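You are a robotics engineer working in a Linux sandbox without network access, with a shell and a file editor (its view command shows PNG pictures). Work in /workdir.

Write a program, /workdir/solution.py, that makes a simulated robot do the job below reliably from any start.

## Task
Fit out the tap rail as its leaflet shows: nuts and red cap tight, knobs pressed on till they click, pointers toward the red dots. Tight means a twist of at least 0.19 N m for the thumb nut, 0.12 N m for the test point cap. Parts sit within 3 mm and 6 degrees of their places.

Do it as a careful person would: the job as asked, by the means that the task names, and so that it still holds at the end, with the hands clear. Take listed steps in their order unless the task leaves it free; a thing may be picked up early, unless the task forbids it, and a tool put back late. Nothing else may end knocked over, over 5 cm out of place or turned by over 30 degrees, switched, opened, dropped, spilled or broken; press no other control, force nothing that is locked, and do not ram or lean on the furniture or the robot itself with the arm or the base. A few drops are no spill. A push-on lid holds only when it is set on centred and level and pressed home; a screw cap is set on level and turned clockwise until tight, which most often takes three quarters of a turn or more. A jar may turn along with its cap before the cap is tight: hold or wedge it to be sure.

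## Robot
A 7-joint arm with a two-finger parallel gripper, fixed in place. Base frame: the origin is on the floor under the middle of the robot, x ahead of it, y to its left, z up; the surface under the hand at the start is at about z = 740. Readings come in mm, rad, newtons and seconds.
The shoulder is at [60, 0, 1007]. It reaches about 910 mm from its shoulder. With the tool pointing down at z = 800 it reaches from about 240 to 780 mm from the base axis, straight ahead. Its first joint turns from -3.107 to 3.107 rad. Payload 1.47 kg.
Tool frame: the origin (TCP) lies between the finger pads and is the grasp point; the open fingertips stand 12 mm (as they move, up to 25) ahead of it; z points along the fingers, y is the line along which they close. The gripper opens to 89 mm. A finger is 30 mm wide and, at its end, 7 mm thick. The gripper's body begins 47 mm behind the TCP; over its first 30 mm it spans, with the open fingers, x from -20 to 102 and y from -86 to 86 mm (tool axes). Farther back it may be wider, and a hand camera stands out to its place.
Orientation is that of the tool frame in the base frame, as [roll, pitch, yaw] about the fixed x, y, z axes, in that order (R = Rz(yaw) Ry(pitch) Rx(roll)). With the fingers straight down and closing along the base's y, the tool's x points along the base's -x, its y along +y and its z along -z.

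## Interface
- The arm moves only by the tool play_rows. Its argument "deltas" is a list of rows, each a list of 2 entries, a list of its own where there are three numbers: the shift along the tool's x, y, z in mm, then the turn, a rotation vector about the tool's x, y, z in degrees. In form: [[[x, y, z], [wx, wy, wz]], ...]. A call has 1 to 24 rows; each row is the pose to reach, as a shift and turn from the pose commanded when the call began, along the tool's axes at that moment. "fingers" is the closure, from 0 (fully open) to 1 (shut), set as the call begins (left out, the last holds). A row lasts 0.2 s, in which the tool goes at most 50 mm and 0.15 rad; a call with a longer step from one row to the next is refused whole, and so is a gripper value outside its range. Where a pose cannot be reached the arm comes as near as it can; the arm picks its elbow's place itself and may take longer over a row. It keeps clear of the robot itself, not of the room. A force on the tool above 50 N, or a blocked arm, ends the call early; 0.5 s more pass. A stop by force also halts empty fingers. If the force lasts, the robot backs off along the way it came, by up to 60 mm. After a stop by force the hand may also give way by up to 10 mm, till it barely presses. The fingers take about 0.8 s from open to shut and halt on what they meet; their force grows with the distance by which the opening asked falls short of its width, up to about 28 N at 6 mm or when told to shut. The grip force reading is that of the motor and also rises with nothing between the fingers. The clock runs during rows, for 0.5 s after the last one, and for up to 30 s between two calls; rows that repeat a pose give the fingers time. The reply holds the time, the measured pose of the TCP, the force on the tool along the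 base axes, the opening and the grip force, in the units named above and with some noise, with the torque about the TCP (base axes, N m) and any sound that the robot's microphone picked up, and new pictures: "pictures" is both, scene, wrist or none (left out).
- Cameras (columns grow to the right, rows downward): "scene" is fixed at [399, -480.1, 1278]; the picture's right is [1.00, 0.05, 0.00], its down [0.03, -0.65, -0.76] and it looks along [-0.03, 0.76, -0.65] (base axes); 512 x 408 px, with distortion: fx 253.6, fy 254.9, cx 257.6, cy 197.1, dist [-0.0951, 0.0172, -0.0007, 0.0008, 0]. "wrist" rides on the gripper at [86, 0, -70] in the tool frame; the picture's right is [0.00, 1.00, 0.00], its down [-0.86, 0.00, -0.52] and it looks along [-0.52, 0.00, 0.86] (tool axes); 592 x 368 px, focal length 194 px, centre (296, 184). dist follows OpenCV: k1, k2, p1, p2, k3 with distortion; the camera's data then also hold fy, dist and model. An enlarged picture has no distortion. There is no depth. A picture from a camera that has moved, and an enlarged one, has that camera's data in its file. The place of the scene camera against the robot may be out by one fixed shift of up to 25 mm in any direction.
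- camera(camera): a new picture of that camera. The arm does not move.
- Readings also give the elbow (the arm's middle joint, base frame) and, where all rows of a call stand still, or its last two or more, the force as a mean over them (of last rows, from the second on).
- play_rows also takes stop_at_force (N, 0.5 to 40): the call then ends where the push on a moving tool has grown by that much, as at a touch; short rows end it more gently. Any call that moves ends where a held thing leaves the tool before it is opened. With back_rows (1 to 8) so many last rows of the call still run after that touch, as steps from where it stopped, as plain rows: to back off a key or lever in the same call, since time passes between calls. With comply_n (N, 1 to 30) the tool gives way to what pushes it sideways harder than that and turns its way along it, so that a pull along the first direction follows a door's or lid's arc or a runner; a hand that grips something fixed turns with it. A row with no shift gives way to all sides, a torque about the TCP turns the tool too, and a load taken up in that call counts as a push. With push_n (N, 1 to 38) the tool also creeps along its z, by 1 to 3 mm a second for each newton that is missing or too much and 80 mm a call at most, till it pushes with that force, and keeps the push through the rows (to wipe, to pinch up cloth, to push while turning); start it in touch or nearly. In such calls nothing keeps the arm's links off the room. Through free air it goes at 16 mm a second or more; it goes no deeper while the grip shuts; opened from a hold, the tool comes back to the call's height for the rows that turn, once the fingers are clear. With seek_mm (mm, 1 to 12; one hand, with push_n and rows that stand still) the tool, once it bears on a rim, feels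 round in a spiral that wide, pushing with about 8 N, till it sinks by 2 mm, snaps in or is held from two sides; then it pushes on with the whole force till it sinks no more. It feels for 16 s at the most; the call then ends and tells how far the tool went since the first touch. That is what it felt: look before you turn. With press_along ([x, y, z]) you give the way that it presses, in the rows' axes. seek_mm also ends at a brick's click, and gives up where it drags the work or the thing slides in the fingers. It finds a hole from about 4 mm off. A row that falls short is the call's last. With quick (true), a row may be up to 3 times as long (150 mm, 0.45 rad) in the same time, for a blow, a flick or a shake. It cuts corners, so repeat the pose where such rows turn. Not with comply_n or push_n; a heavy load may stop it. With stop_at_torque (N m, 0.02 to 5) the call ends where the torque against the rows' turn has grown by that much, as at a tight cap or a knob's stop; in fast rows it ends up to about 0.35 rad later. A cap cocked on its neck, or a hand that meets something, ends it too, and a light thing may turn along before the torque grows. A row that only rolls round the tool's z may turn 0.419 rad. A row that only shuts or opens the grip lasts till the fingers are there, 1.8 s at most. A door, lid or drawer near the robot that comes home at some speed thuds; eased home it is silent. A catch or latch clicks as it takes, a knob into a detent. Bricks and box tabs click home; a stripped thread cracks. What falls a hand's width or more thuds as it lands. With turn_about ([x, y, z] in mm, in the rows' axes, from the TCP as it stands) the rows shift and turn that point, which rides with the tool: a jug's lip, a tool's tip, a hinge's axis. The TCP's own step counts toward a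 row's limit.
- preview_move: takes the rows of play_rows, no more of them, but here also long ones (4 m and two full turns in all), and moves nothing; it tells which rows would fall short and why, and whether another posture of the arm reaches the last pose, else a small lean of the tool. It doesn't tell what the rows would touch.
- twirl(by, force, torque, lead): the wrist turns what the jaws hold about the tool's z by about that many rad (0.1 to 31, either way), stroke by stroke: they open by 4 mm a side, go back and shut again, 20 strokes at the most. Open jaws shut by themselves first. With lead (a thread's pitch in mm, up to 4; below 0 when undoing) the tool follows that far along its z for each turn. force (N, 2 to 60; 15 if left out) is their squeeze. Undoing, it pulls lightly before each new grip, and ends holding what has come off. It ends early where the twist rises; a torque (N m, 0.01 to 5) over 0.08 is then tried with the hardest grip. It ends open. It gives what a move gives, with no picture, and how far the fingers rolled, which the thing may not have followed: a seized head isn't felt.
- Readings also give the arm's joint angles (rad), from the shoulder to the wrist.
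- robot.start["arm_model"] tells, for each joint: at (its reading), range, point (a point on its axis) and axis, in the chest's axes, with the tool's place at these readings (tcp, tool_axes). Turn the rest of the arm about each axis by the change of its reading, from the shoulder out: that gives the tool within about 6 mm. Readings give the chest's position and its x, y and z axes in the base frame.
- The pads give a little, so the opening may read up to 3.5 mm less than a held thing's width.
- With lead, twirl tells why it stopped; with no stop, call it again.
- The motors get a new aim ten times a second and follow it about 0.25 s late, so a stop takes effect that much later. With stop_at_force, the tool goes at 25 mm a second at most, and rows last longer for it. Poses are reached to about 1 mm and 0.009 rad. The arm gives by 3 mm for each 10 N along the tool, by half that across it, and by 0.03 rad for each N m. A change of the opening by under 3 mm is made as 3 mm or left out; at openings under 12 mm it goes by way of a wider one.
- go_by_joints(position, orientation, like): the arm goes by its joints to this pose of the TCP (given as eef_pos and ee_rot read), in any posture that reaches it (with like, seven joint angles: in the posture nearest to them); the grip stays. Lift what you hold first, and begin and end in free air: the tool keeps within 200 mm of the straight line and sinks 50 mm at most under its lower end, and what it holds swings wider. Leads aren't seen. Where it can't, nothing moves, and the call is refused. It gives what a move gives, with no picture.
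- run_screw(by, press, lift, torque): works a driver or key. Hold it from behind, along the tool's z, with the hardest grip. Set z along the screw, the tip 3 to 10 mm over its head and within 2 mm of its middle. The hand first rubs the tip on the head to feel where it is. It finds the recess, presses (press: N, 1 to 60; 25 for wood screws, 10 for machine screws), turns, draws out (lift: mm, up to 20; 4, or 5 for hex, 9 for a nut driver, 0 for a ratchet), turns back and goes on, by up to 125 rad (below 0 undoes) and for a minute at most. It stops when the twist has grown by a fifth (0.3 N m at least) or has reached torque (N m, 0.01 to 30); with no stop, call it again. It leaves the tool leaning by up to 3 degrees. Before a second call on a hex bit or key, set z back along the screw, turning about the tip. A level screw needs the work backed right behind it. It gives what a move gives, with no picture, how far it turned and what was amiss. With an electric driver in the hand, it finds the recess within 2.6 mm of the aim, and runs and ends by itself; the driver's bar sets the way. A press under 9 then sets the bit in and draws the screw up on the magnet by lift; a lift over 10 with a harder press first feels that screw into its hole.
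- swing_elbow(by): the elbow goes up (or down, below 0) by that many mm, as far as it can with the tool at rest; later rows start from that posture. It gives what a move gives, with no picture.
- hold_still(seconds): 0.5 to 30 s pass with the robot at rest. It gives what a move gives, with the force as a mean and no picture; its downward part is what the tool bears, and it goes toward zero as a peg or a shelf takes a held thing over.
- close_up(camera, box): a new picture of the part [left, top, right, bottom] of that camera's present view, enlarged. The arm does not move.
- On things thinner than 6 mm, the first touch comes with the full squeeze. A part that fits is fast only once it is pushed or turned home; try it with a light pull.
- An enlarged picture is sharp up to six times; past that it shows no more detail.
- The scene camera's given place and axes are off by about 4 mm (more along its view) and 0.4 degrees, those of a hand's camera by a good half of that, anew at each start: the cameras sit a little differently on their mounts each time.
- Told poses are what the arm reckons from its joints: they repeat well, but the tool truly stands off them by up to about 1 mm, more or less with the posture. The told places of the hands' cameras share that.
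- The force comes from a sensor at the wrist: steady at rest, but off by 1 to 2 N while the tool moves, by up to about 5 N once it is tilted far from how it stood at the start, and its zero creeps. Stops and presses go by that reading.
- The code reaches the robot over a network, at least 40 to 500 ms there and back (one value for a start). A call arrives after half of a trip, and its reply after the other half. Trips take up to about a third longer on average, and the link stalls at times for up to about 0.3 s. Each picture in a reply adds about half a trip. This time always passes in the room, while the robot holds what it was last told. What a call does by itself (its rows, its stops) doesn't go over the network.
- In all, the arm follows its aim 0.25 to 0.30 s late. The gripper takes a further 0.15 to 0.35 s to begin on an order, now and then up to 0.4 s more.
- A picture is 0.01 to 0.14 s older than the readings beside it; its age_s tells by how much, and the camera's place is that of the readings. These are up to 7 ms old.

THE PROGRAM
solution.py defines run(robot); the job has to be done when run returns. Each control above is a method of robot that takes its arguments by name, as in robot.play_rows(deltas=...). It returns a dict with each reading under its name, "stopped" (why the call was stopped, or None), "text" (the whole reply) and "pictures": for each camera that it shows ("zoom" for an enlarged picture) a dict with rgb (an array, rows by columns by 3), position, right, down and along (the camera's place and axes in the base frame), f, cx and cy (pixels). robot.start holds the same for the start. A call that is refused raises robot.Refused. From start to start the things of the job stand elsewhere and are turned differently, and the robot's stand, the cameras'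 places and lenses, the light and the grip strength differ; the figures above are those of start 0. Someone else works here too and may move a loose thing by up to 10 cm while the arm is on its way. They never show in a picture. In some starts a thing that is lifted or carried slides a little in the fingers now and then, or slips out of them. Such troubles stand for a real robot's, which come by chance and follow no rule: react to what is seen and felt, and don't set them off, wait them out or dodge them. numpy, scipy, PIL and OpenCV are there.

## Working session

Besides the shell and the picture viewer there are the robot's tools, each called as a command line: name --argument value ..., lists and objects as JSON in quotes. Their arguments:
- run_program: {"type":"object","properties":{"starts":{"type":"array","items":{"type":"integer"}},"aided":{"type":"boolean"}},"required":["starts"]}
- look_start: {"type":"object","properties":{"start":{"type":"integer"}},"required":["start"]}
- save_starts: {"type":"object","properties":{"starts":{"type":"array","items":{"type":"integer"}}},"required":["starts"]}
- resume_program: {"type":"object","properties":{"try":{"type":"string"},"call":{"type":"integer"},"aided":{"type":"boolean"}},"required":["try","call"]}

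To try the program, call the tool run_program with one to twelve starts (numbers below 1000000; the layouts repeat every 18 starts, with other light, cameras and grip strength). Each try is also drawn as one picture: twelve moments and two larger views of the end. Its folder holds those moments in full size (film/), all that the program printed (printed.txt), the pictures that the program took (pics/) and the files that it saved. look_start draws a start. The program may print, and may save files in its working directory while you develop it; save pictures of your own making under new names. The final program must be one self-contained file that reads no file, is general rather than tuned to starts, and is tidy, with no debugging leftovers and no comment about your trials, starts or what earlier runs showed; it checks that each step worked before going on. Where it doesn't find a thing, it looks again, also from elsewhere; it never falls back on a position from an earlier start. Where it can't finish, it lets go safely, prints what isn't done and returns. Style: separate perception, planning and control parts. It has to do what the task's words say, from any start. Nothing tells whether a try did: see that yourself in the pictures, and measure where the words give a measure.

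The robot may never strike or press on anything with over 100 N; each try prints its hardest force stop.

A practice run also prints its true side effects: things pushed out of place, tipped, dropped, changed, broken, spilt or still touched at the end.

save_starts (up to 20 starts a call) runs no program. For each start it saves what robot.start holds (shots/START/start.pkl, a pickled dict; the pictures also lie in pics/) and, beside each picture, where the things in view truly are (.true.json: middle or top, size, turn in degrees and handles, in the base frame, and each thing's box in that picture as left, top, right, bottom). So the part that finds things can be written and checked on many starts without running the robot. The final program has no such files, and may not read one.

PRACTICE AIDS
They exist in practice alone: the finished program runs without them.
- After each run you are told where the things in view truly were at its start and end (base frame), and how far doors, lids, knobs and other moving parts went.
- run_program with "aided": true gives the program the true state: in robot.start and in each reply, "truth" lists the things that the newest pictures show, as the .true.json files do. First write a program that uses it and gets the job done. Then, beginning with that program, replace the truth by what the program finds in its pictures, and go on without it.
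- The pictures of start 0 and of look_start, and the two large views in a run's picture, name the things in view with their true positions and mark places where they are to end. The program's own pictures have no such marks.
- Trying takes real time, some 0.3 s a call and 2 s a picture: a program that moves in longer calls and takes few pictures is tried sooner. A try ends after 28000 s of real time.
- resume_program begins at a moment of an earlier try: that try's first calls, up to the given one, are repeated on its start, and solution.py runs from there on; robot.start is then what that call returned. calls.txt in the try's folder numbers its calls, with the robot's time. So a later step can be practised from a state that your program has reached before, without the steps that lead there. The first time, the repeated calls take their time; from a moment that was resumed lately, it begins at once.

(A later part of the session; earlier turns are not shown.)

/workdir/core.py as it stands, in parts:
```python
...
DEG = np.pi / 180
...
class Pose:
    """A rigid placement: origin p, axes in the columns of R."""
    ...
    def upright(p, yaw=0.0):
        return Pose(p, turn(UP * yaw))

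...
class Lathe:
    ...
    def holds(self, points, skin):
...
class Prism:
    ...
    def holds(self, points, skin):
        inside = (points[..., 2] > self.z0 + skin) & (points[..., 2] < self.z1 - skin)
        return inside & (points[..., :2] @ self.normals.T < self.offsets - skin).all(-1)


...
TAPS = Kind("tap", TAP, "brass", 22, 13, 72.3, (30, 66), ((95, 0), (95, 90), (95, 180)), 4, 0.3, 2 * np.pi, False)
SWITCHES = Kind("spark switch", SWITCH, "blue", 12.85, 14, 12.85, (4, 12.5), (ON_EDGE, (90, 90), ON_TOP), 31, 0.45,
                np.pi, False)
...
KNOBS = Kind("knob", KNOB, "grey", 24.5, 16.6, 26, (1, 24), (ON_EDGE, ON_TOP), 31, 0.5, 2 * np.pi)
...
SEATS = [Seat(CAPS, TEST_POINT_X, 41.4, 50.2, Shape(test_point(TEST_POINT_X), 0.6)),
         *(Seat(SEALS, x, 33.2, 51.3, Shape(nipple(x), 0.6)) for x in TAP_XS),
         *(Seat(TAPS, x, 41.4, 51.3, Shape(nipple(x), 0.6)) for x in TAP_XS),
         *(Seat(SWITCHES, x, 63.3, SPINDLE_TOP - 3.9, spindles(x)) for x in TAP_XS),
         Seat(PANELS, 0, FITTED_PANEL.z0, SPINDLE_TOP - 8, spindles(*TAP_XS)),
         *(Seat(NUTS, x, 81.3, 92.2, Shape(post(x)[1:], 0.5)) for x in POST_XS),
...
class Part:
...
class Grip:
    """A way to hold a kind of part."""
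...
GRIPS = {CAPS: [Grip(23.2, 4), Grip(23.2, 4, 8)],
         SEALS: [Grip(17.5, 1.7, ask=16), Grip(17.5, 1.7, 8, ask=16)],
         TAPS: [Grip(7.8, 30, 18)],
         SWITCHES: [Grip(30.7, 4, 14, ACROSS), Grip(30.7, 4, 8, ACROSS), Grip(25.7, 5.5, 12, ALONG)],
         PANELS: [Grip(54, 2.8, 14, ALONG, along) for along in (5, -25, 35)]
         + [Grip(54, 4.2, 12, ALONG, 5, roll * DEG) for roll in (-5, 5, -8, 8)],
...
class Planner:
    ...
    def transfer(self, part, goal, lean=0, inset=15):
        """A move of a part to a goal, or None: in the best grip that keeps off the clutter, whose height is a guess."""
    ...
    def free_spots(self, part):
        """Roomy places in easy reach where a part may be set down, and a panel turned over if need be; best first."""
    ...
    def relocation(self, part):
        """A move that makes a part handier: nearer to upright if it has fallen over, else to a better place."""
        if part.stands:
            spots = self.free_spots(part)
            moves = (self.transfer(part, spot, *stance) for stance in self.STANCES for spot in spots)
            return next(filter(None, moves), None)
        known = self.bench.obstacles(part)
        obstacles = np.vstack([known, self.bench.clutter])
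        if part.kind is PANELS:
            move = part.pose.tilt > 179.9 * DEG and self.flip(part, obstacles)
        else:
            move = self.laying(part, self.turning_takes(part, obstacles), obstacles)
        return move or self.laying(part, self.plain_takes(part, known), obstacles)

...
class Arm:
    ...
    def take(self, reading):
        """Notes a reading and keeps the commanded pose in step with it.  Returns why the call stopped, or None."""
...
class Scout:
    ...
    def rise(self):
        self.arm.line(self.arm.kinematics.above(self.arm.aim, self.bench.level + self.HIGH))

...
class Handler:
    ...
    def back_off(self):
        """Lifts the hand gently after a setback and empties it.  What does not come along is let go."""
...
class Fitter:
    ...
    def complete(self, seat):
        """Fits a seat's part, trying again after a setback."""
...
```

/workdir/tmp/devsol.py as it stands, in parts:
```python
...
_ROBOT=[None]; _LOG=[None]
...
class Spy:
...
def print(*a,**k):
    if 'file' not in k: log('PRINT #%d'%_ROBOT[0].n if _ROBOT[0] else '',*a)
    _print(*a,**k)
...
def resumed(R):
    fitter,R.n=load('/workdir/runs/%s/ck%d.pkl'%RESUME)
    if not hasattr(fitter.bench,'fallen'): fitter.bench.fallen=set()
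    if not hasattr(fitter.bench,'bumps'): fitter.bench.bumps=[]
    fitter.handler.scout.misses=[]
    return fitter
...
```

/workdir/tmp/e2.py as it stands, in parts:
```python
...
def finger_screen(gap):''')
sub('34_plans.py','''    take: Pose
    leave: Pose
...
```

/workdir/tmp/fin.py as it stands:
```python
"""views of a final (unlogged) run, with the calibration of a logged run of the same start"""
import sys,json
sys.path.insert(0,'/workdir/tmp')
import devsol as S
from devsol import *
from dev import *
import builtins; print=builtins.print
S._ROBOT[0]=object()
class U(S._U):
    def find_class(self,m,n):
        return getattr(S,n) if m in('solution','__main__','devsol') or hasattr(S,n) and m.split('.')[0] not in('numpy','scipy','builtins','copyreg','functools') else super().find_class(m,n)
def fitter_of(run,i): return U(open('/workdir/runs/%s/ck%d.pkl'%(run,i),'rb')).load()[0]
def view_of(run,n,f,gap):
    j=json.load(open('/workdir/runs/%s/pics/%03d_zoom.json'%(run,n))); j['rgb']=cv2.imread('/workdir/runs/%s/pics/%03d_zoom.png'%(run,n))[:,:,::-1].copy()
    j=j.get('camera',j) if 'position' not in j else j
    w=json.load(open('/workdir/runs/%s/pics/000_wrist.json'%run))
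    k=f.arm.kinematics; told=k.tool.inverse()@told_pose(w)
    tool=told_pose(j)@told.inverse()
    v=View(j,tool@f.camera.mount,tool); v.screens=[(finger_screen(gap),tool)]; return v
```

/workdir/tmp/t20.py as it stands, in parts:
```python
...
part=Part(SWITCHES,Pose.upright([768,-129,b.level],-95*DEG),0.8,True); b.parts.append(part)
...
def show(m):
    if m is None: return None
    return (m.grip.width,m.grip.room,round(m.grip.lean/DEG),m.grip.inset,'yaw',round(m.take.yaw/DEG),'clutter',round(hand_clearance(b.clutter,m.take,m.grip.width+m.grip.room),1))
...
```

```bash
cd /workdir; sed -i "s#'src/#'#g" tmp/e.py; ./py tmp/e.py; ./mkcore; awk 'length>120' core.py; grep -n "def roomiest" -A20 core.py | head -40
cat core.py devrun.py > tmp/devsol.py; ./py tmp/t20.py | tail -5
```

```text
1531:    def roomiest(self, moves, enough):
1532-        """The first of these moves that keeps far enough off the clutter, else the one that does so best, or None."""
1533-        cramped = []
1534-        for move in filter(None, moves):
1535-            room = hand_clearance(self.bench.clutter, move.take, move.grip.width + move.grip.room)
1536-            if room > enough:
1537-                return move
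1538-            cramped.append((room, move))
1539-        return max(cramped, key=lambda pair: pair[0])[1] if cramped else None
1540-
1541-    def transfer(self, part, goal, lean=0, inset=15):
1542-        """A move of a part to a goal, or None.  The hand may seem to enter the clutter, whose height is a guess."""
1543-        grips = (replace(grip, lean=lean * DEG, inset=inset) for grip in GRIPS[part.kind])
1544-        return self.roomiest((self.move_with(grip, part, goal) for grip in grips), -10)
1545-
1546-    def at_seat(self, seat):
1547-        """The best tool pose for working on a part that is on its pin."""
1548-        holds = self.holds(GRIPS[seat.kind][0], self.bench.rail @ seat.pose, Grip.LET_GO)
1549-        return max(holds.values(), key=lambda hold: hold[0])[1]
1550-
1551-    def free_spots(self, part):
 [ 290.  310.  225.]
 [ 290.  320.  244.]
 [ 295.  330.  263.]]
(30.7, 14, 0, 24, 'yaw', -5, 'clutter', np.float64(-14.7)) spark switch 0.8
None None 0.6
```

```bash
cd /workdir; cat >> tmp/t20.py <<'EOF'
b.bumps=[]
print([(s.p.round(),round(s.yaw/DEG)) for s in spots])
for st in P.STANCES[2:5]:
    g=replace(GRIPS[SWITCHES][0],lean=st[0]*DEG,inset=st[1])
    print(st,[len(P.holds(g,s,Grip.LET_GO,part)) for s in spots],[show(P.transfer(part,s,*st)) for s in spots])
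EOF
./py tmp/t20.py | tail -4
```

```text
[(array([453., -61., 741.]), -93), (array([423., -91., 741.]), -99), (array([438., -16., 741.]), -87), (array([408., -46., 741.]), -92)]
(0, 24) [1, 1, 1, 1] [(30.7, 14, 0, 24, 'yaw', -5, 'clutter', np.float64(-14.7)), (30.7, 14, 0, 24, 'yaw', -5, 'clutter', np.float64(-14.7)), (30.7, 14, 0, 24, 'yaw', -5, 'clutter', np.float64(-14.7)), (30.7, 14, 0, 24, 'yaw', -5, 'clutter', np.float64(-14.7))]
(14, 7) [0, 0, 0, 0] [None, None, None, None]
(22, 5) [0, 0, 0, 0] [None, None, None, None]
```

```bash
cd /workdir; cat > tmp/e.py <<'EOF'
from tmp.ed import *
sub('34_plans.py','''            spots = self.free_spots(part)
            return self.roomiest(''','''            turns = (0, 90, -90) if part.kind in (TAPS, SWITCHES, KNOBS) else (0,)
            spots = [Pose.upright(spot.p, spot.yaw + t * DEG) for t, spot in product(turns, self.free_spots(part))]
            return self.roomiest(''')
EOF
./py tmp/e.py; ./mkcore; awk 'length>120' core.py
cat core.py devrun.py > tmp/devsol.py; ./py tmp/t20.py | tail -9 | head -5
```

```text
 [ 295.  330.  263.]]
(30.7, 14, 22, 5, 'yaw', -5, 'clutter', np.float64(-1.1)) spark switch 0.8
(30.7, 14, 14, 7, 'yaw', -5, 'clutter', np.float64(-7.3)) spark switch 1.1
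(30.7, 14, 0, 24, 'yaw', -5, 'clutter', np.float64(-14.7)) spark switch 0.9
None None 0.6
```

```bash
cd /workdir; cat > exp.py <<'EOF'

def run(robot):
    R=_ROBOT[0]=Spy(robot); _LOG[0]=open('log.txt','w'); _T0[0]=_time.time()
    globals()['RESUME']=('081_start101',9); f=resumed(R); f.arm.take(robot.start)
    b=f.bench
    b.parts=[p for p in b.parts if p.kind is not SWITCHES]+[Part(SWITCHES,Pose.upright([768,-129,b.level-0.4],-95*DEG),0.8,True)]
    b.fallen.add(SWITCHES)
    try: f.complete(SEATS[9])
    except Setback as e: print('Stopped',e)
    f.handler.back_off(); f.handler.scout.rise()
EOF
./mkexp
```

```text
(no output)
```

resume_program --try "080_start101" --call 710

```text
start 101: the program ran to its end; ended at 1427 s after 63 calls; force stops 0; side effects: none; picture: runs/083_start101/film.png
truly, at the start (base frame, mm): tap seal middle [762.0, 348.0, 744.0], turned 77.0 degrees; gas tap middle [672.0, 388.0, 776.0], turned 126.0 degrees; spark switch middle [697.0, 216.0, 746.0], turned -147.0 degrees; bezel middle [516.0, 85.0, 744.0], turned 91.0 degrees; tap seal middle [692.0, 285.0, 744.0], turned 91.0 degrees; gas tap middle [399.0, 381.0, 776.0], turned -11.0 degrees; spark switch middle [741.0, -132.0, 746.0], turned -85.0 degrees; bezel middle [516.0, 2.0, 744.0], turned -84.0 degrees; tap seal middle [605.0, 375.0, 744.0], turned -176.0 degrees; gas tap middle [490.0, 363.0, 776.0], turned 174.0 degrees; spark switch middle [583.0, -102.0, 746.0], turned 169.0 degrees; bezel middle [506.0, -118.0, 744.0], turned 146.0 degrees; control panel middle [370.0, 200.0, 745.0], turned 118.0 degrees; control knob middle [681.0, 34.0, 753.0], turned -96.0 degrees; control knob middle [649.0, -85.0, 753.0], turned 49.0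 degrees; control knob middle [728.0, -37.0, 753.0], turned -101.0 degrees
truly, at the end (base frame, mm): gas tap middle [607.0, 95.0, 818.0], turned -90.0 degrees; spark switch middle [593.0, 165.0, 811.0], turned 90.0 degrees; bezel middle [516.0, 85.0, 744.0], turned 91.0 degrees; tap seal middle [593.0, 166.0, 778.0], turned 116.0 degrees; gas tap middle [607.0, 165.0, 818.0], turned -90.0 degrees; spark switch middle [593.0, 94.0, 811.0], turned -90.0 degrees; bezel middle [516.0, 2.0, 744.0], turned -84.0 degrees; gas tap middle [607.0, 235.0, 818.0], turned -90.0 degrees; spark switch middle [593.0, 235.0, 811.0], turned 90.0 degrees; bezel middle [506.0, -118.0, 744.0], turned 146.0 degrees; control panel middle [370.0, 200.0, 745.0], turned 118.0 degrees; control knob middle [681.0, 34.0, 753.0], turned -96.0 degrees; control knob middle [649.0, -85.0, 753.0], turned 49.0 degrees; control knob middle [728.0, -37.0, 753.0], turned -101.0 degrees; thumb nut middle [604.0, 434.0, 747.0], turned -80.0 degrees; thumb nut middle [492.0, 257.0, 747.0], turned 93.0 degrees
```

```bash
cd /workdir; cut -c1-170 runs/083_start101/log.txt; : > exp.py; ./mkcore; cp core.py solution.py; cp core.py tmp/final_v8.py; rm -rf tmp/src_v8; cp -r src tmp/src_v8; python3 -m pyflakes core.py 2>&1 | head
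```

```text
SEAT 9 spark switch at x = 70 on the rail call 571 t 0 real 0 j [ 0.29  0.3  -0.13  1.85  0.04  1.    0.14]
   sight_seated 0.13 [-0.04 -0.   34.46] 1.68
   next_move Move spark switch RELOCATE to [453.45 -60.63 741.07] tilt 0 -> 0 grip 31+14 lean 22 -> 22 clear 41.91 -1.34
   look_at spark switch [ 768. -129.] -> 0.77 [-0.1  -1.2   0.26] -0.62
   grasp gap 30.7 28.4 [-11.89   0.    31.25] foot z -1.15
   feel met at [0.25 0.08 3.54] [-0.2   0.13  0.8 ] [ 0.08 -0.01  0.03]
   put_down #593
   examine #606 spark switch [453.55 -61.11] -> 0.79 [453.23 -60.1  745.66] axis [ 0. -0.  1.]
   next_move Move spark switch direct tilt 0 -> 0 grip 31+14 lean 0 -> 0 clear 29.17 20.5
   look_at spark switch [453.23 -60.1 ] -> 0.8 [ 0.44 -0.89  1.85] 0.06
   grasp gap 30.7 28.0 [ 0.13  0.   30.14] foot z -1.66
   sight_held 0.57 [-0.42 -0.26  0.17] 0.13 | free 0.62 [-0.97 -0.16  0.91] [-0.47  0.55 -0.33]
   sight_pin [-0.64 -0.15 -0.52]
   feel met at [-0.08 -0.49  3.54] [-0.35  0.2   0.62] [0.1  0.01 0.02]
   insert [ 0.55 -0.14 -0.46]
   sight_seated 0.76 [ 0.45  0.07 -0.35] -0.34
python3.13: No module named pyflakes
```

run_program --starts '[104,108,109,110,111,112,113,114,115,116,117,118]'

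```text
start 104: the program ran to its end; ended at 1886 s after 848 calls; force stops 0; side effects: none; picture: runs/084_start104/film.png
truly, at the start (base frame, mm): tap seal middle [582.0, 278.0, 744.0], turned 85.0 degrees; gas tap middle [455.0, 159.0, 776.0], turned 68.0 degrees; spark switch middle [556.0, -163.0, 746.0], turned 85.0 degrees; bezel middle [495.0, 40.0, 744.0], turned 88.0 degrees; tap seal middle [573.0, 43.0, 744.0], turned -43.0 degrees; gas tap middle [732.0, 258.0, 776.0], turned -113.0 degrees; spark switch middle [733.0, -188.0, 746.0], turned 88.0 degrees; bezel middle [549.0, -78.0, 744.0], turned -36.0 degrees; tap seal middle [365.0, 96.0, 744.0], turned -32.0 degrees; gas tap middle [663.0, 217.0, 776.0], turned -30.0 degrees; spark switch middle [571.0, -224.0, 746.0], turned 151.0 degrees; bezel middle [653.0, -232.0, 744.0], turned 76.0 degrees; control panel middle [790.0, 53.0, 745.0], turned -89.0 degrees; control knob middle [790.0, -146.0, 753.0], turned -19.0 degrees; control knob middle [538.0, -296.0, 753.0], turned -156.0 degrees; control knob middle [780.0, -259.0, 753.0], turned -31.0 degrees
truly, at the end (base frame, mm): gas tap middle [657.0, 85.0, 818.0], turned -91.0 degrees; bezel middle [644.0, 86.0, 826.0], turned 127.0 degrees; gas tap middle [657.0, -55.0, 818.0], turned -90.0 degrees; bezel middle [644.0, -55.0, 826.0], turned 105.0 degrees; gas tap middle [657.0, 15.0, 818.0], turned -89.0 degrees; bezel middle [644.0, 15.0, 826.0], turned 136.0 degrees; control panel middle [643.0, 10.0, 816.0], turned -90.0 degrees; control knob middle [643.0, 15.0, 847.0], turned -88.0 degrees; control knob middle [643.0, 85.0, 847.0], turned -90.0 degrees; control knob middle [643.0, -55.0, 847.0],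 turned -89.0 degrees; thumb nut middle [643.0, -107.0, 829.0], turned 62.0 degrees; thumb nut middle [643.0, 127.0, 829.0], turned 28.0 degrees; test point cap middle [643.0, -163.0, 790.0], turned -98.0 degrees; tap rail leaflet middle [942.0, 60.0, 873.0], turned -90.0 degrees; tin leaflet middle [942.0, -360.0, 873.0], turned -90.0 degrees; orange t-shirt middle [701.0, -456.0, 773.0], its own corners (two of the hem, then the upper outer ends) [[620.0, -463.0, 741.0], [692.0, -450.0, 741.0], [746.0, -557.0, 741.0], [644.0, -380.0, 741.0]], the middle of its top edge [786.0, -478.0, 743.0], 21% lying open
thumb nut at x = 122 on the rail: the arm did not arrive: stopped in row 4: the held thing left the tool; the commanded pose is now the measured one
The tap rail is fitted out.

start 108: the program ran to its end; ended at 1511 s after 752 calls; force stops 0; side effects: none; picture: runs/084_start108/film.png
truly, at the start (base frame, mm): tap seal middle [527.0, 81.0, 744.0], turned 171.0 degrees; gas tap middle [403.0, 159.0, 776.0], turned 63.0 degrees; spark switch middle [693.0, -118.0, 746.0], turned -149.0 degrees; bezel middle [475.0, -59.0, 744.0], turned -173.0 degrees; tap seal middle [475.0, 177.0, 744.0], turned -173.0 degrees; gas tap middle [558.0, 279.0, 776.0], turned -160.0 degrees; spark switch middle [755.0, -148.0, 746.0], turned -118.0 degrees; bezel middle [507.0, 2.0, 744.0], turned -18.0 degrees; tap seal middle [412.0, 267.0, 744.0], turned 102.0 degrees; gas tap middle [702.0, 265.0, 776.0], turned -140.0 degrees; spark switch middle [407.0, 61.0, 746.0], turned -143.0 degrees; bezel middle [515.0, -194.0, 744.0], turned -81.0 degrees; control panel middle [713.0, 55.0, 745.0], turned -88.0 degrees; control knob middle [507.0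, -288.0, 753.0], turned 78.0 degrees; control knob middle [704.0, -270.0, 753.0], turned -100.0 degrees; control knob middle [656.0, -210.0, 753.0], turned -20.0 degrees
truly, at the end (base frame, mm): gas tap middle [607.0, 85.0, 818.0], turned -90.0 degrees; bezel middle [594.0, -55.0, 826.0], turned -124.0 degrees; gas tap middle [607.0, 15.0, 818.0], turned -90.0 degrees; bezel middle [594.0, 15.0, 826.0], turned -165.0 degrees; gas tap middle [608.0, -55.0, 818.0], turned -90.0 degrees; bezel middle [594.0, 85.0, 826.0], turned -11.0 degrees; control panel middle [593.0, 10.0, 816.0], turned -90.0 degrees; control knob middle [593.0, 15.0, 847.0], turned -90.0 degrees; control knob middle [593.0, 85.0, 847.0], turned -90.0 degrees; control knob middle [594.0, -55.0, 847.0], turned -90.0 degrees; thumb nut middle [593.0, -107.0, 829.0], turned -29.0 degrees; test point cap middle [593.0, -163.0, 790.0], turned -175.0 degrees; tap rail leaflet middle [892.0, 60.0, 873.0], turned -90.0 degrees; tin leaflet middle [892.0, -360.0, 873.0], turned -90.0 degrees; orange t-shirt middle [651.0, -456.0, 773.0], its own corners (two of the hem, then the upper outer ends) [[570.0, -463.0, 741.0], [642.0, -450.0, 741.0], [696.0, -557.0, 741.0], [594.0, -380.0, 741.0]], the middle of its top edge [736.0, -478.0, 743.0], 21% lying open
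spark switch at x = 70 on the rail: the spark switch has moved in the fingers
bezel at x = 0 on the rail: the arm did not arrive: stopped in row 5: the held thing left the tool; the commanded pose is now the measured one
The tap rail is fitted out.

start 109: the program ran to its end; ended at 3972 s after 2034 calls; force stops 0; side effects: none; picture: runs/084_start109/film.png
truly, at the start (base frame, mm): tap seal middle [413.0, 285.0, 744.0], turned -92.0 degrees; gas tap middle [483.0, 227.0, 776.0], turned -131.0 degrees; spark switch middle [738.0, -76.0, 746.0], turned 146.0 degrees; bezel middle [499.0, -33.0, 744.0], turned -5.0 degrees; tap seal middle [465.0, 111.0, 744.0], turned -131.0 degrees; gas tap middle [749.0, 308.0, 776.0], turned 142.0 degrees; spark switch middle [496.0, 59.0, 746.0], turned 133.0 degrees; bezel middle [496.0, -235.0, 744.0], turned 122.0 degrees; tap seal middle [522.0, 163.0, 744.0], turned 145.0 degrees; gas tap middle [562.0, 243.0, 776.0], turned -150.0 degrees; spark switch middle [683.0, -128.0, 746.0], turned 40.0 degrees; bezel middle [510.0, -145.0, 744.0], turned -92.0 degrees; control panel middle [725.0, 116.0, 745.0], turned -98.0 degrees; control knob middle [565.0, -236.0, 753.0], turned 90.0 degrees; control knob middle [633.0, -192.0, 753.0], turned -166.0 degrees; control knob middle [696.0, -248.0, 753.0], turned 41.0 degrees
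truly, at the end (base frame, mm): gas tap middle [607.0, 65.0, 818.0], turned -90.0 degrees; bezel middle [592.0, 66.0, 826.0], turned 146.0 degrees; gas tap middle [607.0, -4.0, 818.0], turned -90.0 degrees; bezel middle [740.0, -378.0, 759.0], turned 82.0 degrees; gas tap middle [607.0, 135.0, 818.0], turned -90.0 degrees; bezel middle [593.0, 135.0, 826.0], turned -23.0 degrees; control panel middle [593.0, 60.0, 816.0], turned -90.0 degrees; control knob middle [565.0, -236.0, 753.0], turned 90.0 degrees; control knob middle [633.0, -192.0, 753.0], turned -166.0 degrees; control knob middle [696.0, -248.0, 753.0], turned 41.0 degrees; thumb nut middle [593.0, -57.0, 829.0], turned -146.0 degrees; thumb nut middle [593.0, 177.0, 829.0], turned -168.0 degrees; test point cap middle [593.0, -113.0, 790.0], turned 88.0 degrees; new electrode middle [523.0, 468.0, 770.0], turned 90.0 degrees; cracked electrode middle [588.0, 582.0, 790.0], turned -90.0 degrees; centre cap middle [588.0, 650.0, 818.0], turned -90.0 degrees
bezel at x = -70 on the rail: the arm did not arrive: stopped in row 21: the held thing left the tool; the commanded pose is now the measured one
bezel at x = 70 on the rail: no bezel was found
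bezel at x = 70 on the rail: no bezel was found
bezel at x = 70 on the rail: no bezel was found
bezel at x = 70 on the rail: no bezel was found
bezel at x = 70 on the rail: no bezel was found
bezel at x = 70 on the rail: no bezel was found
bezel at x = 70 on the rail: no bezel was found
bezel at x = 70 on the rail: no bezel was found
Stopped: the bezel at x = 70 on the rail could not be fitted.
Not done: bezel at x = 70 on the rail; knob at x = -70 on the rail; knob at x = 0 on the rail; knob at x = 70 on the rail

start 110: the program ran to its end; ended at 1614 s after 772 calls; force stops 0; side effects: none; picture: runs/084_start110/film.png
truly, at the start (base frame, mm): tap seal middle [300.0, -460.0, 744.0], turned 41.0 degrees; gas tap middle [401.0, -563.0, 776.0], turned 103.0 degrees; spark switch middle [172.0, -480.0, 746.0], turned -139.0 degrees; bezel middle [312.0, -398.0, 744.0], turned -104.0 degrees; tap seal middle [384.0, -333.0, 744.0], turned 32.0 degrees; gas tap middle [167.0, -346.0, 776.0], turned -49.0 degrees; spark switch middle [-47.0, -695.0, 746.0], turned 143.0 degrees; bezel middle [60.0, -420.0, 744.0], turned 165.0 degrees; tap seal middle [434.0, -635.0, 744.0], turned 168.0 degrees; gas tap middle [486.0, -396.0, 776.0], turned -40.0 degrees; spark switch middle [-126.0, -684.0, 746.0], turned 168.0 degrees; bezel middle [135.0, -417.0, 744.0], turned 84.0 degrees; control panel middle [202.0, -664.0, 745.0], turned 179.0 degrees; control knob middle [-116.0, -623.0, 753.0], turned -33.0 degrees; control knob middle [-147.0, -516.0, 753.0], turned 45.0 degrees; control knob middle [-35.0, -483.0, 753.0], turned 84.0 degrees
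truly, at the end (base frame, mm): gas tap middle [95.0, -558.0, 818.0], turned -179.0 degrees; bezel middle [165.0, -543.0, 826.0], turned -125.0 degrees; gas tap middle [165.0, -557.0, 818.0], turned -180.0 degrees; bezel middle [235.0, -543.0, 826.0], turned -155.0 degrees; gas tap middle [235.0, -557.0, 818.0], turned 179.0 degrees; bezel middle [95.0, -544.0, 826.0], turned 44.0 degrees; control panel middle [161.0, -543.0, 816.0], turned 180.0 degrees; control knob middle [165.0, -543.0, 847.0], turned -180.0 degrees; control knob middle [95.0, -544.0, 847.0], turned -179.0 degrees; control knob middle [235.0, -543.0, 847.0], turned -180.0 degrees; thumb nut middle [43.0, -543.0, 829.0], turned -142.0 degrees; thumb nut middle [277.0, -543.0, 829.0], turned -13.0 degrees; test point cap middle [-13.0, -543.0, 790.0], turned 150.0 degrees; tap rail leaflet middle [213.0, -828.0, 873.0], turned -179.0 degrees; tin leaflet middle [-210.0, -842.0, 873.0], turned 180.0 degrees; orange t-shirt middle [-306.0, -601.0, 773.0], its own corners (two of the hem, then the upper outer ends) [[-313.0, -520.0, 741.0], [-301.0, -592.0, 741.0], [-407.0, -646.0, 741.0], [-231.0, -544.0, 741.0]], the middle of its top edge [-329.0, -686.0, 743.0], 21% lying open
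spark switch at x = 0 on the rail: the spark switch is not between the fingers
The tap rail is fitted out.

start 111: the program ran to its end; ended at 1681 s after 819 calls; force stops 0; side effects: none; picture: runs/084_start111/film.png
truly, at the start (base frame, mm): tap seal middle [541.0, 147.0, 744.0], turned -170.0 degrees; gas tap middle [308.0, 187.0, 776.0], turned 110.0 degrees; spark switch middle [476.0, 82.0, 746.0], turned -179.0 degrees; bezel middle [386.0, 103.0, 744.0], turned 167.0 degrees; tap seal middle [521.0, 358.0, 744.0], turned 154.0 degrees; gas tap middle [533.0, 237.0, 776.0], turned 110.0 degrees; spark switch middle [614.0, -149.0, 746.0], turned 8.0 degrees; bezel middle [497.0, -58.0, 744.0], turned -111.0 degrees; tap seal middle [370.0, 228.0, 744.0], turned 55.0 degrees; gas tap middle [661.0, 376.0, 776.0], turned 47.0 degrees; spark switch middle [718.0, -61.0, 746.0], turned 58.0 degrees; bezel middle [446.0, 152.0, 744.0], turned 6.0 degrees; control panel middle [705.0, 147.0, 745.0], turned -86.0 degrees; control knob middle [673.0, -170.0, 753.0], turned 178.0 degrees; control knob middle [481.0, -147.0, 753.0], turned -33.0 degrees; control knob middle [748.0, -177.0, 753.0], turned 134.0 degrees
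truly, at the end (base frame, mm): gas tap middle [607.0, 115.0, 818.0], turned -90.0 degrees; bezel middle [593.0, 45.0, 826.0], turned 147.0 degrees; gas tap middle [607.0, 185.0, 818.0], turned -91.0 degrees; bezel middle [593.0, 116.0, 826.0], turned -91.0 degrees; gas tap middle [607.0, 45.0, 818.0], turned -90.0 degrees; bezel middle [594.0, 186.0, 826.0], turned 34.0 degrees; control panel middle [594.0, 111.0, 816.0], turned -90.0 degrees; control knob middle [593.0, 185.0, 847.0], turned -88.0 degrees; control knob middle [593.0, 115.0, 847.0], turned -90.0 degrees; control knob middle [593.0, 45.0, 847.0], turned -94.0 degrees; thumb nut middle [593.0, -7.0, 829.0], turned -94.0 degrees; thumb nut middle [593.0, 227.0, 829.0], turned -152.0 degrees; test point cap middle [593.0, -63.0, 790.0], turned 164.0 degrees; tap rail leaflet middle [869.0, 210.0, 873.0], turned -88.0 degrees; tin leaflet middle [892.0, -260.0, 873.0], turned -90.0 degrees; orange t-shirt middle [651.0, -356.0, 773.0], its own corners (two of the hem, then the upper outer ends) [[570.0, -363.0, 741.0], [642.0, -350.0, 741.0], [696.0, -457.0, 741.0], [594.0, -280.0, 741.0]], the middle of its top edge [736.0, -378.0, 743.0], 21% lying open
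control panel at x = 0 on the rail: the control panel is not between the fingers
bezel at x = -70 on the rail: the bezel has moved in the fingers
knob at x = -70 on the rail: it does not point to its dot
The tap rail is fitted out.

start 112: the program ran to its end; ended at 1599 s after 738 calls; force stops 0; side effects: none; picture: runs/084_start112/film.png
truly, at the start (base frame, mm): tap seal middle [153.0, -454.0, 744.0], turned -87.0 degrees; gas tap middle [415.0, -393.0, 776.0], turned -67.0 degrees; spark switch middle [-12.0, -657.0, 746.0], turned 156.0 degrees; bezel middle [40.0, -405.0, 744.0], turned 127.0 degrees; tap seal middle [438.0, -733.0, 744.0], turned -61.0 degrees; gas tap middle [236.0, -484.0, 776.0], turned 39.0 degrees; spark switch middle [-66.0, -695.0, 746.0], turned 154.0 degrees; bezel middle [-23.0, -464.0, 744.0], turned 180.0 degrees; tap seal middle [372.0, -581.0, 744.0], turned -50.0 degrees; gas tap middle [276.0, -378.0, 776.0], turned 19.0 degrees; spark switch middle [-182.0, -413.0, 746.0], turned -168.0 degrees; bezel middle [-85.0, -427.0, 744.0], turned -175.0 degrees; control panel middle [188.0, -660.0, 745.0], turned 173.0 degrees; control knob middle [120.0, -398.0, 753.0], turned -41.0 degrees; control knob middle [-154.0, -526.0, 753.0], turned -50.0 degrees; control knob middle [-170.0, -681.0, 753.0], turned -161.0 degrees
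truly, at the end (base frame, mm): gas tap middle [185.0, -558.0, 818.0], turned -180.0 degrees; bezel middle [45.0, -544.0, 826.0], turned 156.0 degrees; gas tap middle [115.0, -557.0, 818.0], turned 180.0 degrees; bezel middle [185.0, -544.0, 826.0], turned 9.0 degrees; gas tap middle [45.0, -557.0, 818.0], turned -179.0 degrees; bezel middle [116.0, -543.0, 826.0], turned -145.0 degrees; control panel middle [110.0, -544.0, 816.0], turned 180.0 degrees; control knob middle [115.0, -543.0, 847.0], turned -178.0 degrees; control knob middle [185.0, -544.0, 847.0], turned -180.0 degrees; control knob middle [45.0, -544.0, 847.0], turned 179.0 degrees; thumb nut middle [227.0, -543.0, 829.0], turned -40.0 degrees; thumb nut middle [-7.0, -543.0, 829.0], turned 29.0 degrees; test point cap middle [-63.0, -543.0, 790.0], turned 56.0 degrees; tap rail leaflet middle [160.0, -842.0, 873.0], turned 180.0 degrees; tin leaflet middle [-260.0, -842.0, 873.0], turned 180.0 degrees; orange t-shirt middle [-356.0, -601.0, 773.0], its own corners (two of the hem, then the upper outer ends) [[-363.0, -520.0, 741.0], [-351.0, -592.0, 741.0], [-457.0, -646.0, 741.0], [-281.0, -544.0, 741.0]], the middle of its top edge [-379.0, -686.0, 743.0], 21% lying open
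The tap rail is fitted out.

start 113: the program ran to its end; ended at 1934 s after 946 calls; force stops 0; side effects: none; picture: runs/084_start113/film.png
truly, at the start (base frame, mm): tap seal middle [59.0, -481.0, 744.0], turned 90.0 degrees; gas tap middle [323.0, -501.0, 776.0], turned 120.0 degrees; spark switch middle [23.0, -695.0, 746.0], turned 89.0 degrees; bezel middle [148.0, -351.0, 744.0], turned -12.0 degrees; tap seal middle [172.0, -409.0, 744.0], turned 169.0 degrees; gas tap middle [409.0, -524.0, 776.0], turned -50.0 degrees; spark switch middle [9.0, -632.0, 746.0], turned 104.0 degrees; bezel middle [268.0, -416.0, 744.0], turned 127.0 degrees; tap seal middle [420.0, -654.0, 744.0], turned 64.0 degrees; gas tap middle [358.0, -439.0, 776.0], turned -83.0 degrees; spark switch middle [-132.0, -469.0, 746.0], turned 51.0 degrees; bezel middle [-102.0, -605.0, 744.0], turned -71.0 degrees; control panel middle [189.0, -682.0, 745.0], turned 180.0 degrees; control knob middle [-51.0, -460.0, 753.0], turned -102.0 degrees; control knob middle [-42.0, -707.0, 753.0], turned 113.0 degrees; control knob middle [108.0, -414.0, 753.0], turned -23.0 degrees
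truly, at the end (base frame, mm): gas tap middle [235.0, -557.0, 818.0], turned 179.0 degrees; bezel middle [235.0, -544.0, 826.0], turned 45.0 degrees; gas tap middle [95.0, -557.0, 818.0], turned -179.0 degrees; bezel middle [164.0, -543.0, 826.0], turned 107.0 degrees; gas tap middle [165.0, -557.0, 818.0], turned 180.0 degrees; bezel middle [95.0, -544.0, 826.0], turned -53.0 degrees; control panel middle [160.0, -543.0, 816.0], turned -180.0 degrees; control knob middle [235.0, -543.0, 847.0], turned -179.0 degrees; control knob middle [95.0, -543.0, 847.0], turned -179.0 degrees; control knob middle [165.0, -543.0, 847.0], turned 180.0 degrees; thumb nut middle [43.0, -543.0, 829.0], turned -28.0 degrees; thumb nut middle [277.0, -543.0, 829.0], turned -92.0 degrees; test point cap middle [-13.0, -543.0, 790.0], turned -107.0 degrees; tap rail leaflet middle [289.0, -845.0, 873.0], turned -180.0 degrees; tin leaflet middle [-210.0, -842.0, 873.0], turned 180.0 degrees; orange t-shirt middle [-306.0, -601.0, 773.0], its own corners (two of the hem, then the upper outer ends) [[-313.0, -520.0, 741.0], [-301.0, -592.0, 741.0], [-407.0, -646.0, 741.0], [-231.0, -544.0, 741.0]], the middle of its top edge [-329.0, -686.0, 743.0], 21% lying open
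thumb nut at x = -112 on the rail: the arm did not arrive: stopped in row 5: the held thing left the tool; the commanded pose is now the measured one
thumb nut at x = 122 on the rail: the arm did not arrive: stopped in row 8: the held thing left the tool; the commanded pose is now the measured one
bezel at x = -70 on the rail: the arm did not arrive: stopped in row 5: the held thing left the tool; the commanded pose is now the measured one
The tap rail is fitted out.

start 114: the program ran to its end; ended at 1913 s after 990 calls; force stops 0; side effects: none; picture: runs/084_start114/film.png
truly, at the start (base frame, mm): tap seal middle [461.0, 118.0, 744.0], turned -40.0 degrees; gas tap middle [669.0, 201.0, 776.0], turned 100.0 degrees; spark switch middle [731.0, -125.0, 746.0], turned 113.0 degrees; bezel middle [361.0, 108.0, 744.0], turned -119.0 degrees; tap seal middle [750.0, 237.0, 744.0], turned -174.0 degrees; gas tap middle [607.0, 271.0, 776.0], turned -163.0 degrees; spark switch middle [536.0, 22.0, 746.0], turned 10.0 degrees; bezel middle [470.0, 219.0, 744.0], turned 28.0 degrees; tap seal middle [570.0, -61.0, 744.0], turned 6.0 degrees; gas tap middle [590.0, 128.0, 776.0], turned 167.0 degrees; spark switch middle [544.0, -237.0, 746.0], turned 6.0 degrees; bezel middle [422.0, -5.0, 744.0], turned 103.0 degrees; control panel middle [763.0, 55.0, 745.0], turned -88.0 degrees; control knob middle [628.0, -218.0, 753.0], turned 118.0 degrees; control knob middle [792.0, -169.0, 753.0], turned -92.0 degrees; control knob middle [794.0, -262.0, 753.0], turned -127.0 degrees
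truly, at the end (base frame, mm): gas tap middle [657.0, -55.0, 818.0], turned -90.0 degrees; bezel middle [644.0, 86.0, 826.0], turned -89.0 degrees; gas tap middle [658.0, 15.0, 818.0], turned -91.0 degrees; bezel middle [644.0, 15.0, 826.0], turned 1.0 degrees; gas tap middle [658.0, 85.0, 818.0], turned -90.0 degrees; bezel middle [643.0, -55.0, 826.0], turned 105.0 degrees; control panel middle [644.0, 11.0, 816.0], turned -90.0 degrees; control knob middle [644.0, 85.0, 847.0], turned -90.0 degrees; control knob middle [644.0, 15.0, 847.0], turned -90.0 degrees; control knob middle [643.0, -55.0, 847.0], turned -90.0 degrees; thumb nut middle [643.0, 127.0, 829.0], turned -106.0 degrees; thumb nut middle [643.0, -107.0, 829.0], turned 24.0 degrees; test point cap middle [643.0, -163.0, 790.0], turned 164.0 degrees; tap rail leaflet middle [942.0, 60.0, 873.0], turned -90.0 degrees; tin leaflet middle [942.0, -360.0, 873.0], turned -90.0 degrees; orange t-shirt middle [701.0, -456.0, 773.0], its own corners (two of the hem, then the upper outer ends) [[620.0, -463.0, 741.0], [692.0, -450.0, 741.0], [746.0, -557.0, 741.0], [644.0, -380.0, 741.0]], the middle of its top edge [786.0, -478.0, 743.0], 21% lying open
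red cap at x = 178 on the rail: the red cap has moved in the fingers
red cap at x = 178 on the rail: the red cap is not between the fingers
bezel at x = 70 on the rail: the bezel has moved in the fingers
knob at x = 0 on the rail: the arm did not arrive: stopped in row 11: the held thing left the tool; the commanded pose is now the measured one
knob at x = 0 on the rail: the arm did not arrive: stopped in row 5: the held thing left the tool; the commanded pose is now the measured one
The tap rail is fitted out.

start 115: the program ran to its end; ended at 1498 s after 750 calls; force stops 0; side effects: none; picture: runs/084_start115/film.png
truly, at the start (base frame, mm): tap seal middle [527.0, 218.0, 744.0], turned -36.0 degrees; gas tap middle [437.0, 68.0, 776.0], turned -128.0 degrees; spark switch middle [725.0, -121.0, 746.0], turned -91.0 degrees; bezel middle [627.0, -283.0, 744.0], turned -90.0 degrees; tap seal middle [465.0, 149.0, 744.0], turned 62.0 degrees; gas tap middle [452.0, 288.0, 776.0], turned 19.0 degrees; spark switch middle [759.0, -186.0, 746.0], turned 89.0 degrees; bezel middle [630.0, -210.0, 744.0], turned 162.0 degrees; gas tap middle [695.0, 280.0, 776.0], turned 115.0 degrees; spark switch middle [561.0, -280.0, 746.0], turned -64.0 degrees; bezel middle [500.0, -147.0, 744.0], turned -6.0 degrees; control panel middle [718.0, 55.0, 745.0], turned -88.0 degrees; control knob middle [528.0, -46.0, 753.0], turned -40.0 degrees; control knob middle [696.0, -190.0, 753.0], turned -58.0 degrees; control knob middle [743.0, -257.0, 753.0], turned -135.0 degrees; thumb nut middle [454.0, 5.0, 747.0], turned 94.0 degrees
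truly, at the end (base frame, mm): gas tap middle [607.0, 15.0, 818.0], turned -91.0 degrees; bezel middle [593.0, 15.0, 826.0], turned 0.0 degrees; gas tap middle [607.0, 85.0, 818.0], turned -90.0 degrees; bezel middle [594.0, -55.0, 826.0], turned -119.0 degrees; gas tap middle [607.0, -55.0, 818.0], turned -90.0 degrees; bezel middle [594.0, 85.0, 826.0], turned 64.0 degrees; control panel middle [593.0, 11.0, 816.0], turned -90.0 degrees; control knob middle [594.0, 85.0, 847.0], turned -90.0 degrees; control knob middle [593.0, 15.0, 847.0], turned -90.0 degrees; control knob middle [593.0, -55.0, 847.0], turned -91.0 degrees; thumb nut middle [593.0, 127.0, 829.0], turned 174.0 degrees; thumb nut middle [593.0, -107.0, 829.0], turned 156.0 degrees; test point cap middle [593.0, -163.0, 790.0], turned 3.0 degrees; tap rail leaflet middle [893.0, 129.0, 873.0], turned -91.0 degrees; tin leaflet middle [892.0, -360.0, 873.0], turned -90.0 degrees; orange t-shirt middle [651.0, -456.0, 773.0], its own corners (two of the hem, then the upper outer ends) [[570.0, -463.0, 741.0], [642.0, -450.0, 741.0], [696.0, -557.0, 741.0], [594.0, -380.0, 741.0]], the middle of its top edge [736.0, -478.0, 743.0], 21% lying open
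knob at x = 70 on the rail: the knob is not between the fingers
The tap rail is fitted out.

start 116: the program ran to its end; ended at 2217 s after 1011 calls; force stops 0; side effects: none; picture: runs/084_start116/film.png
truly, at the start (base frame, mm): tap seal middle [410.0, 372.0, 744.0], turned -142.0 degrees; gas tap middle [510.0, -9.0, 776.0], turned 153.0 degrees; spark switch middle [707.0, -63.0, 746.0], turned -176.0 degrees; bezel middle [510.0, 201.0, 744.0], turned -49.0 degrees; tap seal middle [404.0, 37.0, 744.0], turned -97.0 degrees; gas tap middle [613.0, 322.0, 776.0], turned -66.0 degrees; spark switch middle [751.0, -127.0, 746.0], turned 54.0 degrees; bezel middle [514.0, -76.0, 744.0], turned -86.0 degrees; tap seal middle [441.0, 309.0, 744.0], turned -81.0 degrees; gas tap middle [391.0, 209.0, 776.0], turned -77.0 degrees; spark switch middle [467.0, -222.0, 746.0], turned 95.0 degrees; bezel middle [509.0, -151.0, 744.0], turned -86.0 degrees; control panel middle [713.0, 115.0, 745.0], turned -88.0 degrees; control knob middle [560.0, -211.0, 753.0], turned -93.0 degrees; control knob middle [649.0, -233.0, 753.0], turned -126.0 degrees; control knob middle [758.0, -230.0, 753.0], turned 73.0 degrees
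truly, at the end (base frame, mm): gas tap middle [607.0, 136.0, 818.0], turned -89.0 degrees; bezel middle [594.0, 135.0, 826.0], turned -19.0 degrees; gas tap middle [608.0, 65.0, 818.0], turned -90.0 degrees; bezel middle [593.0, -4.0, 826.0], turned 54.0 degrees; gas tap middle [607.0, -5.0, 818.0], turned -91.0 degrees; bezel middle [594.0, 65.0, 826.0], turned -60.0 degrees; control panel middle [593.0, 60.0, 816.0], turned -90.0 degrees; control knob middle [593.0, 135.0, 847.0], turned -90.0 degrees; control knob middle [594.0, 65.0, 847.0], turned -89.0 degrees; control knob middle [593.0, -4.0, 847.0], turned -90.0 degrees; thumb nut middle [593.0, -57.0, 829.0], turned -1.0 degrees; thumb nut middle [593.0, 177.0, 829.0], turned -42.0 degrees; test point cap middle [593.0, -113.0, 790.0], turned 77.0 degrees; tap rail leaflet middle [892.0, 110.0, 873.0], turned -90.0 degrees; tin leaflet middle [892.0, -310.0, 873.0], turned -90.0 degrees; orange t-shirt middle [651.0, -406.0, 773.0], its own corners (two of the hem, then the upper outer ends) [[570.0, -413.0, 741.0], [642.0, -400.0, 741.0], [696.0, -507.0, 741.0], [594.0, -330.0, 741.0]], the middle of its top edge [736.0, -428.0, 743.0], 21% lying open
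red cap at x = 178 on the rail: the arm did not arrive: stopped in row 5: the held thing left the tool; the commanded pose is now the measured one
seal at x = 70 on the rail: the seal is not between the fingers
control panel at x = 0 on the rail: the arm did not arrive: stopped in row 5: the held thing left the tool; the commanded pose is now the measured one
The tap rail is fitted out.

start 117: the program ran to its end; ended at 1627 s after 735 calls; force stops 0; side effects: none; picture: runs/084_start117/film.png
truly, at the start (base frame, mm): tap seal middle [495.0, 97.0, 744.0], turned -111.0 degrees; gas tap middle [533.0, 300.0, 776.0], turned -96.0 degrees; spark switch middle [449.0, 48.0, 746.0], turned 156.0 degrees; bezel middle [513.0, -22.0, 744.0], turned -1.0 degrees; tap seal middle [408.0, 257.0, 744.0], turned -120.0 degrees; gas tap middle [619.0, 296.0, 776.0], turned -72.0 degrees; spark switch middle [708.0, -132.0, 746.0], turned -95.0 degrees; bezel middle [503.0, -78.0, 744.0], turned -90.0 degrees; tap seal middle [496.0, 29.0, 744.0], turned -27.0 degrees; gas tap middle [486.0, 202.0, 776.0], turned 171.0 degrees; spark switch middle [590.0, -180.0, 746.0], turned -69.0 degrees; bezel middle [488.0, -155.0, 744.0], turned 139.0 degrees; control panel middle [726.0, 93.0, 745.0], turned -91.0 degrees; control knob middle [558.0, -244.0, 753.0], turned 165.0 degrees; control knob middle [714.0, -80.0, 753.0], turned 173.0 degrees; control knob middle [725.0, -209.0, 753.0], turned 152.0 degrees
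truly, at the end (base frame, mm): gas tap middle [607.0, 135.0, 818.0], turned -90.0 degrees; bezel middle [594.0, 65.0, 826.0], turned 158.0 degrees; gas tap middle [607.0, -5.0, 818.0], turned -90.0 degrees; bezel middle [594.0, -5.0, 826.0], turned -71.0 degrees; gas tap middle [607.0, 65.0, 818.0], turned -89.0 degrees; bezel middle [594.0, 135.0, 826.0], turned -151.0 degrees; control panel middle [593.0, 60.0, 816.0], turned -90.0 degrees; control knob middle [594.0, -5.0, 847.0], turned -88.0 degrees; control knob middle [593.0, 65.0, 847.0], turned -89.0 degrees; control knob middle [593.0, 135.0, 847.0], turned -90.0 degrees; thumb nut middle [593.0, 177.0, 829.0], turned -74.0 degrees; thumb nut middle [593.0, -57.0, 829.0], turned -171.0 degrees; test point cap middle [593.0, -113.0, 790.0], turned -170.0 degrees; tap rail leaflet middle [880.0, 161.0, 873.0], turned -93.0 degrees; tin leaflet middle [892.0, -310.0, 873.0], turned -90.0 degrees; orange t-shirt middle [651.0, -406.0, 773.0], its own corners (two of the hem, then the upper outer ends) [[570.0, -413.0, 741.0], [642.0, -400.0, 741.0], [696.0, -507.0, 741.0], [594.0, -330.0, 741.0]], the middle of its top edge [736.0, -428.0, 743.0], 21% lying open
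red cap at x = 178 on the rail: the red cap is not between the fingers
seal at x = 70 on the rail: the seal is not between the fingers
knob at x = 70 on the rail: it does not point to its dot
The tap rail is fitted out.

start 118: the program ran to its end; ended at 1458 s after 684 calls; force stops 0; side effects: none; picture: runs/084_start118/film.png
truly, at the start (base frame, mm): tap seal middle [488.0, 402.0, 744.0], turned 69.0 degrees; gas tap middle [518.0, 323.0, 776.0], turned 167.0 degrees; spark switch middle [718.0, -14.0, 746.0], turned -105.0 degrees; bezel middle [524.0, 146.0, 744.0], turned 159.0 degrees; tap seal middle [396.0, 213.0, 744.0], turned -123.0 degrees; gas tap middle [468.0, 11.0, 776.0], turned -132.0 degrees; spark switch middle [663.0, -175.0, 746.0], turned 10.0 degrees; bezel middle [529.0, 82.0, 744.0], turned -89.0 degrees; tap seal middle [423.0, 320.0, 744.0], turned -159.0 degrees; gas tap middle [617.0, 355.0, 776.0], turned -12.0 degrees; spark switch middle [550.0, -169.0, 746.0], turned 96.0 degrees; bezel middle [480.0, -71.0, 744.0], turned -67.0 degrees; control panel middle [728.0, 177.0, 745.0], turned -97.0 degrees; control knob middle [562.0, -111.0, 753.0], turned 0.0 degrees; control knob middle [687.0, -70.0, 753.0], turned 87.0 degrees; control knob middle [753.0, -108.0, 753.0], turned -109.0 degrees
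truly, at the end (base frame, mm): gas tap middle [607.0, 115.0, 818.0], turned -90.0 degrees; bezel middle [594.0, 115.0, 826.0], turned -11.0 degrees; gas tap middle [607.0, 45.0, 818.0], turned -89.0 degrees; bezel middle [594.0, 45.0, 826.0], turned 102.0 degrees; gas tap middle [607.0, 185.0, 818.0], turned -90.0 degrees; bezel middle [594.0, 185.0, 826.0], turned -7.0 degrees; control panel middle [594.0, 110.0, 816.0], turned -90.0 degrees; control knob middle [594.0, 115.0, 847.0], turned -91.0 degrees; control knob middle [594.0, 45.0, 847.0], turned -88.0 degrees; control knob middle [593.0, 185.0, 847.0], turned -90.0 degrees; thumb nut middle [593.0, -7.0, 829.0], turned 87.0 degrees; thumb nut middle [593.0, 227.0, 829.0], turned -173.0 degrees; test point cap middle [593.0, -63.0, 790.0], turned -10.0 degrees; tap rail leaflet middle [892.0, 160.0, 873.0], turned -90.0 degrees; tin leaflet middle [892.0, -260.0, 873.0], turned -90.0 degrees; orange t-shirt middle [651.0, -356.0, 773.0], its own corners (two of the hem, then the upper outer ends) [[570.0, -363.0, 741.0], [642.0, -350.0, 741.0], [696.0, -457.0, 741.0], [594.0, -280.0, 741.0]], the middle of its top edge [736.0, -378.0, 743.0], 21% lying open
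The tap rail is fitted out.
```

```bash
cd /workdir; cmp solution.py tmp/final_v8.py && cmp solution.py core.py && echo "solution.py = v8"; ls runs | tail -13 | tr '\n' ' '; echo; ls runs/084_start109; ls runs/084_start109/film; cat runs/084_start109/printed.txt | head -3; ls runs/084_start109/pics | grep -c zoom.png
```

```text
solution.py = v8
083_start101 084_start104 084_start108 084_start109 084_start110 084_start111 084_start112 084_start113 084_start114 084_start115 084_start116 084_start117 084_start118 
calls.txt
film
film.png
pics
printed.txt
solution.py
00_0s.png
01_48s.png
02_211s.png
03_325s.png
04_499s.png
05_847s.png
06_1371s.png
07_1692s.png
08_2087s.png
09_2575s.png
10_3348s.png
11_3972s.png
bezel at x = -70 on the rail: the arm did not arrive: stopped in row 21: the held thing left the tool; the commanded pose is now the measured one
bezel at x = 70 on the rail: no bezel was found
bezel at x = 70 on the rail: no bezel was found
568
```

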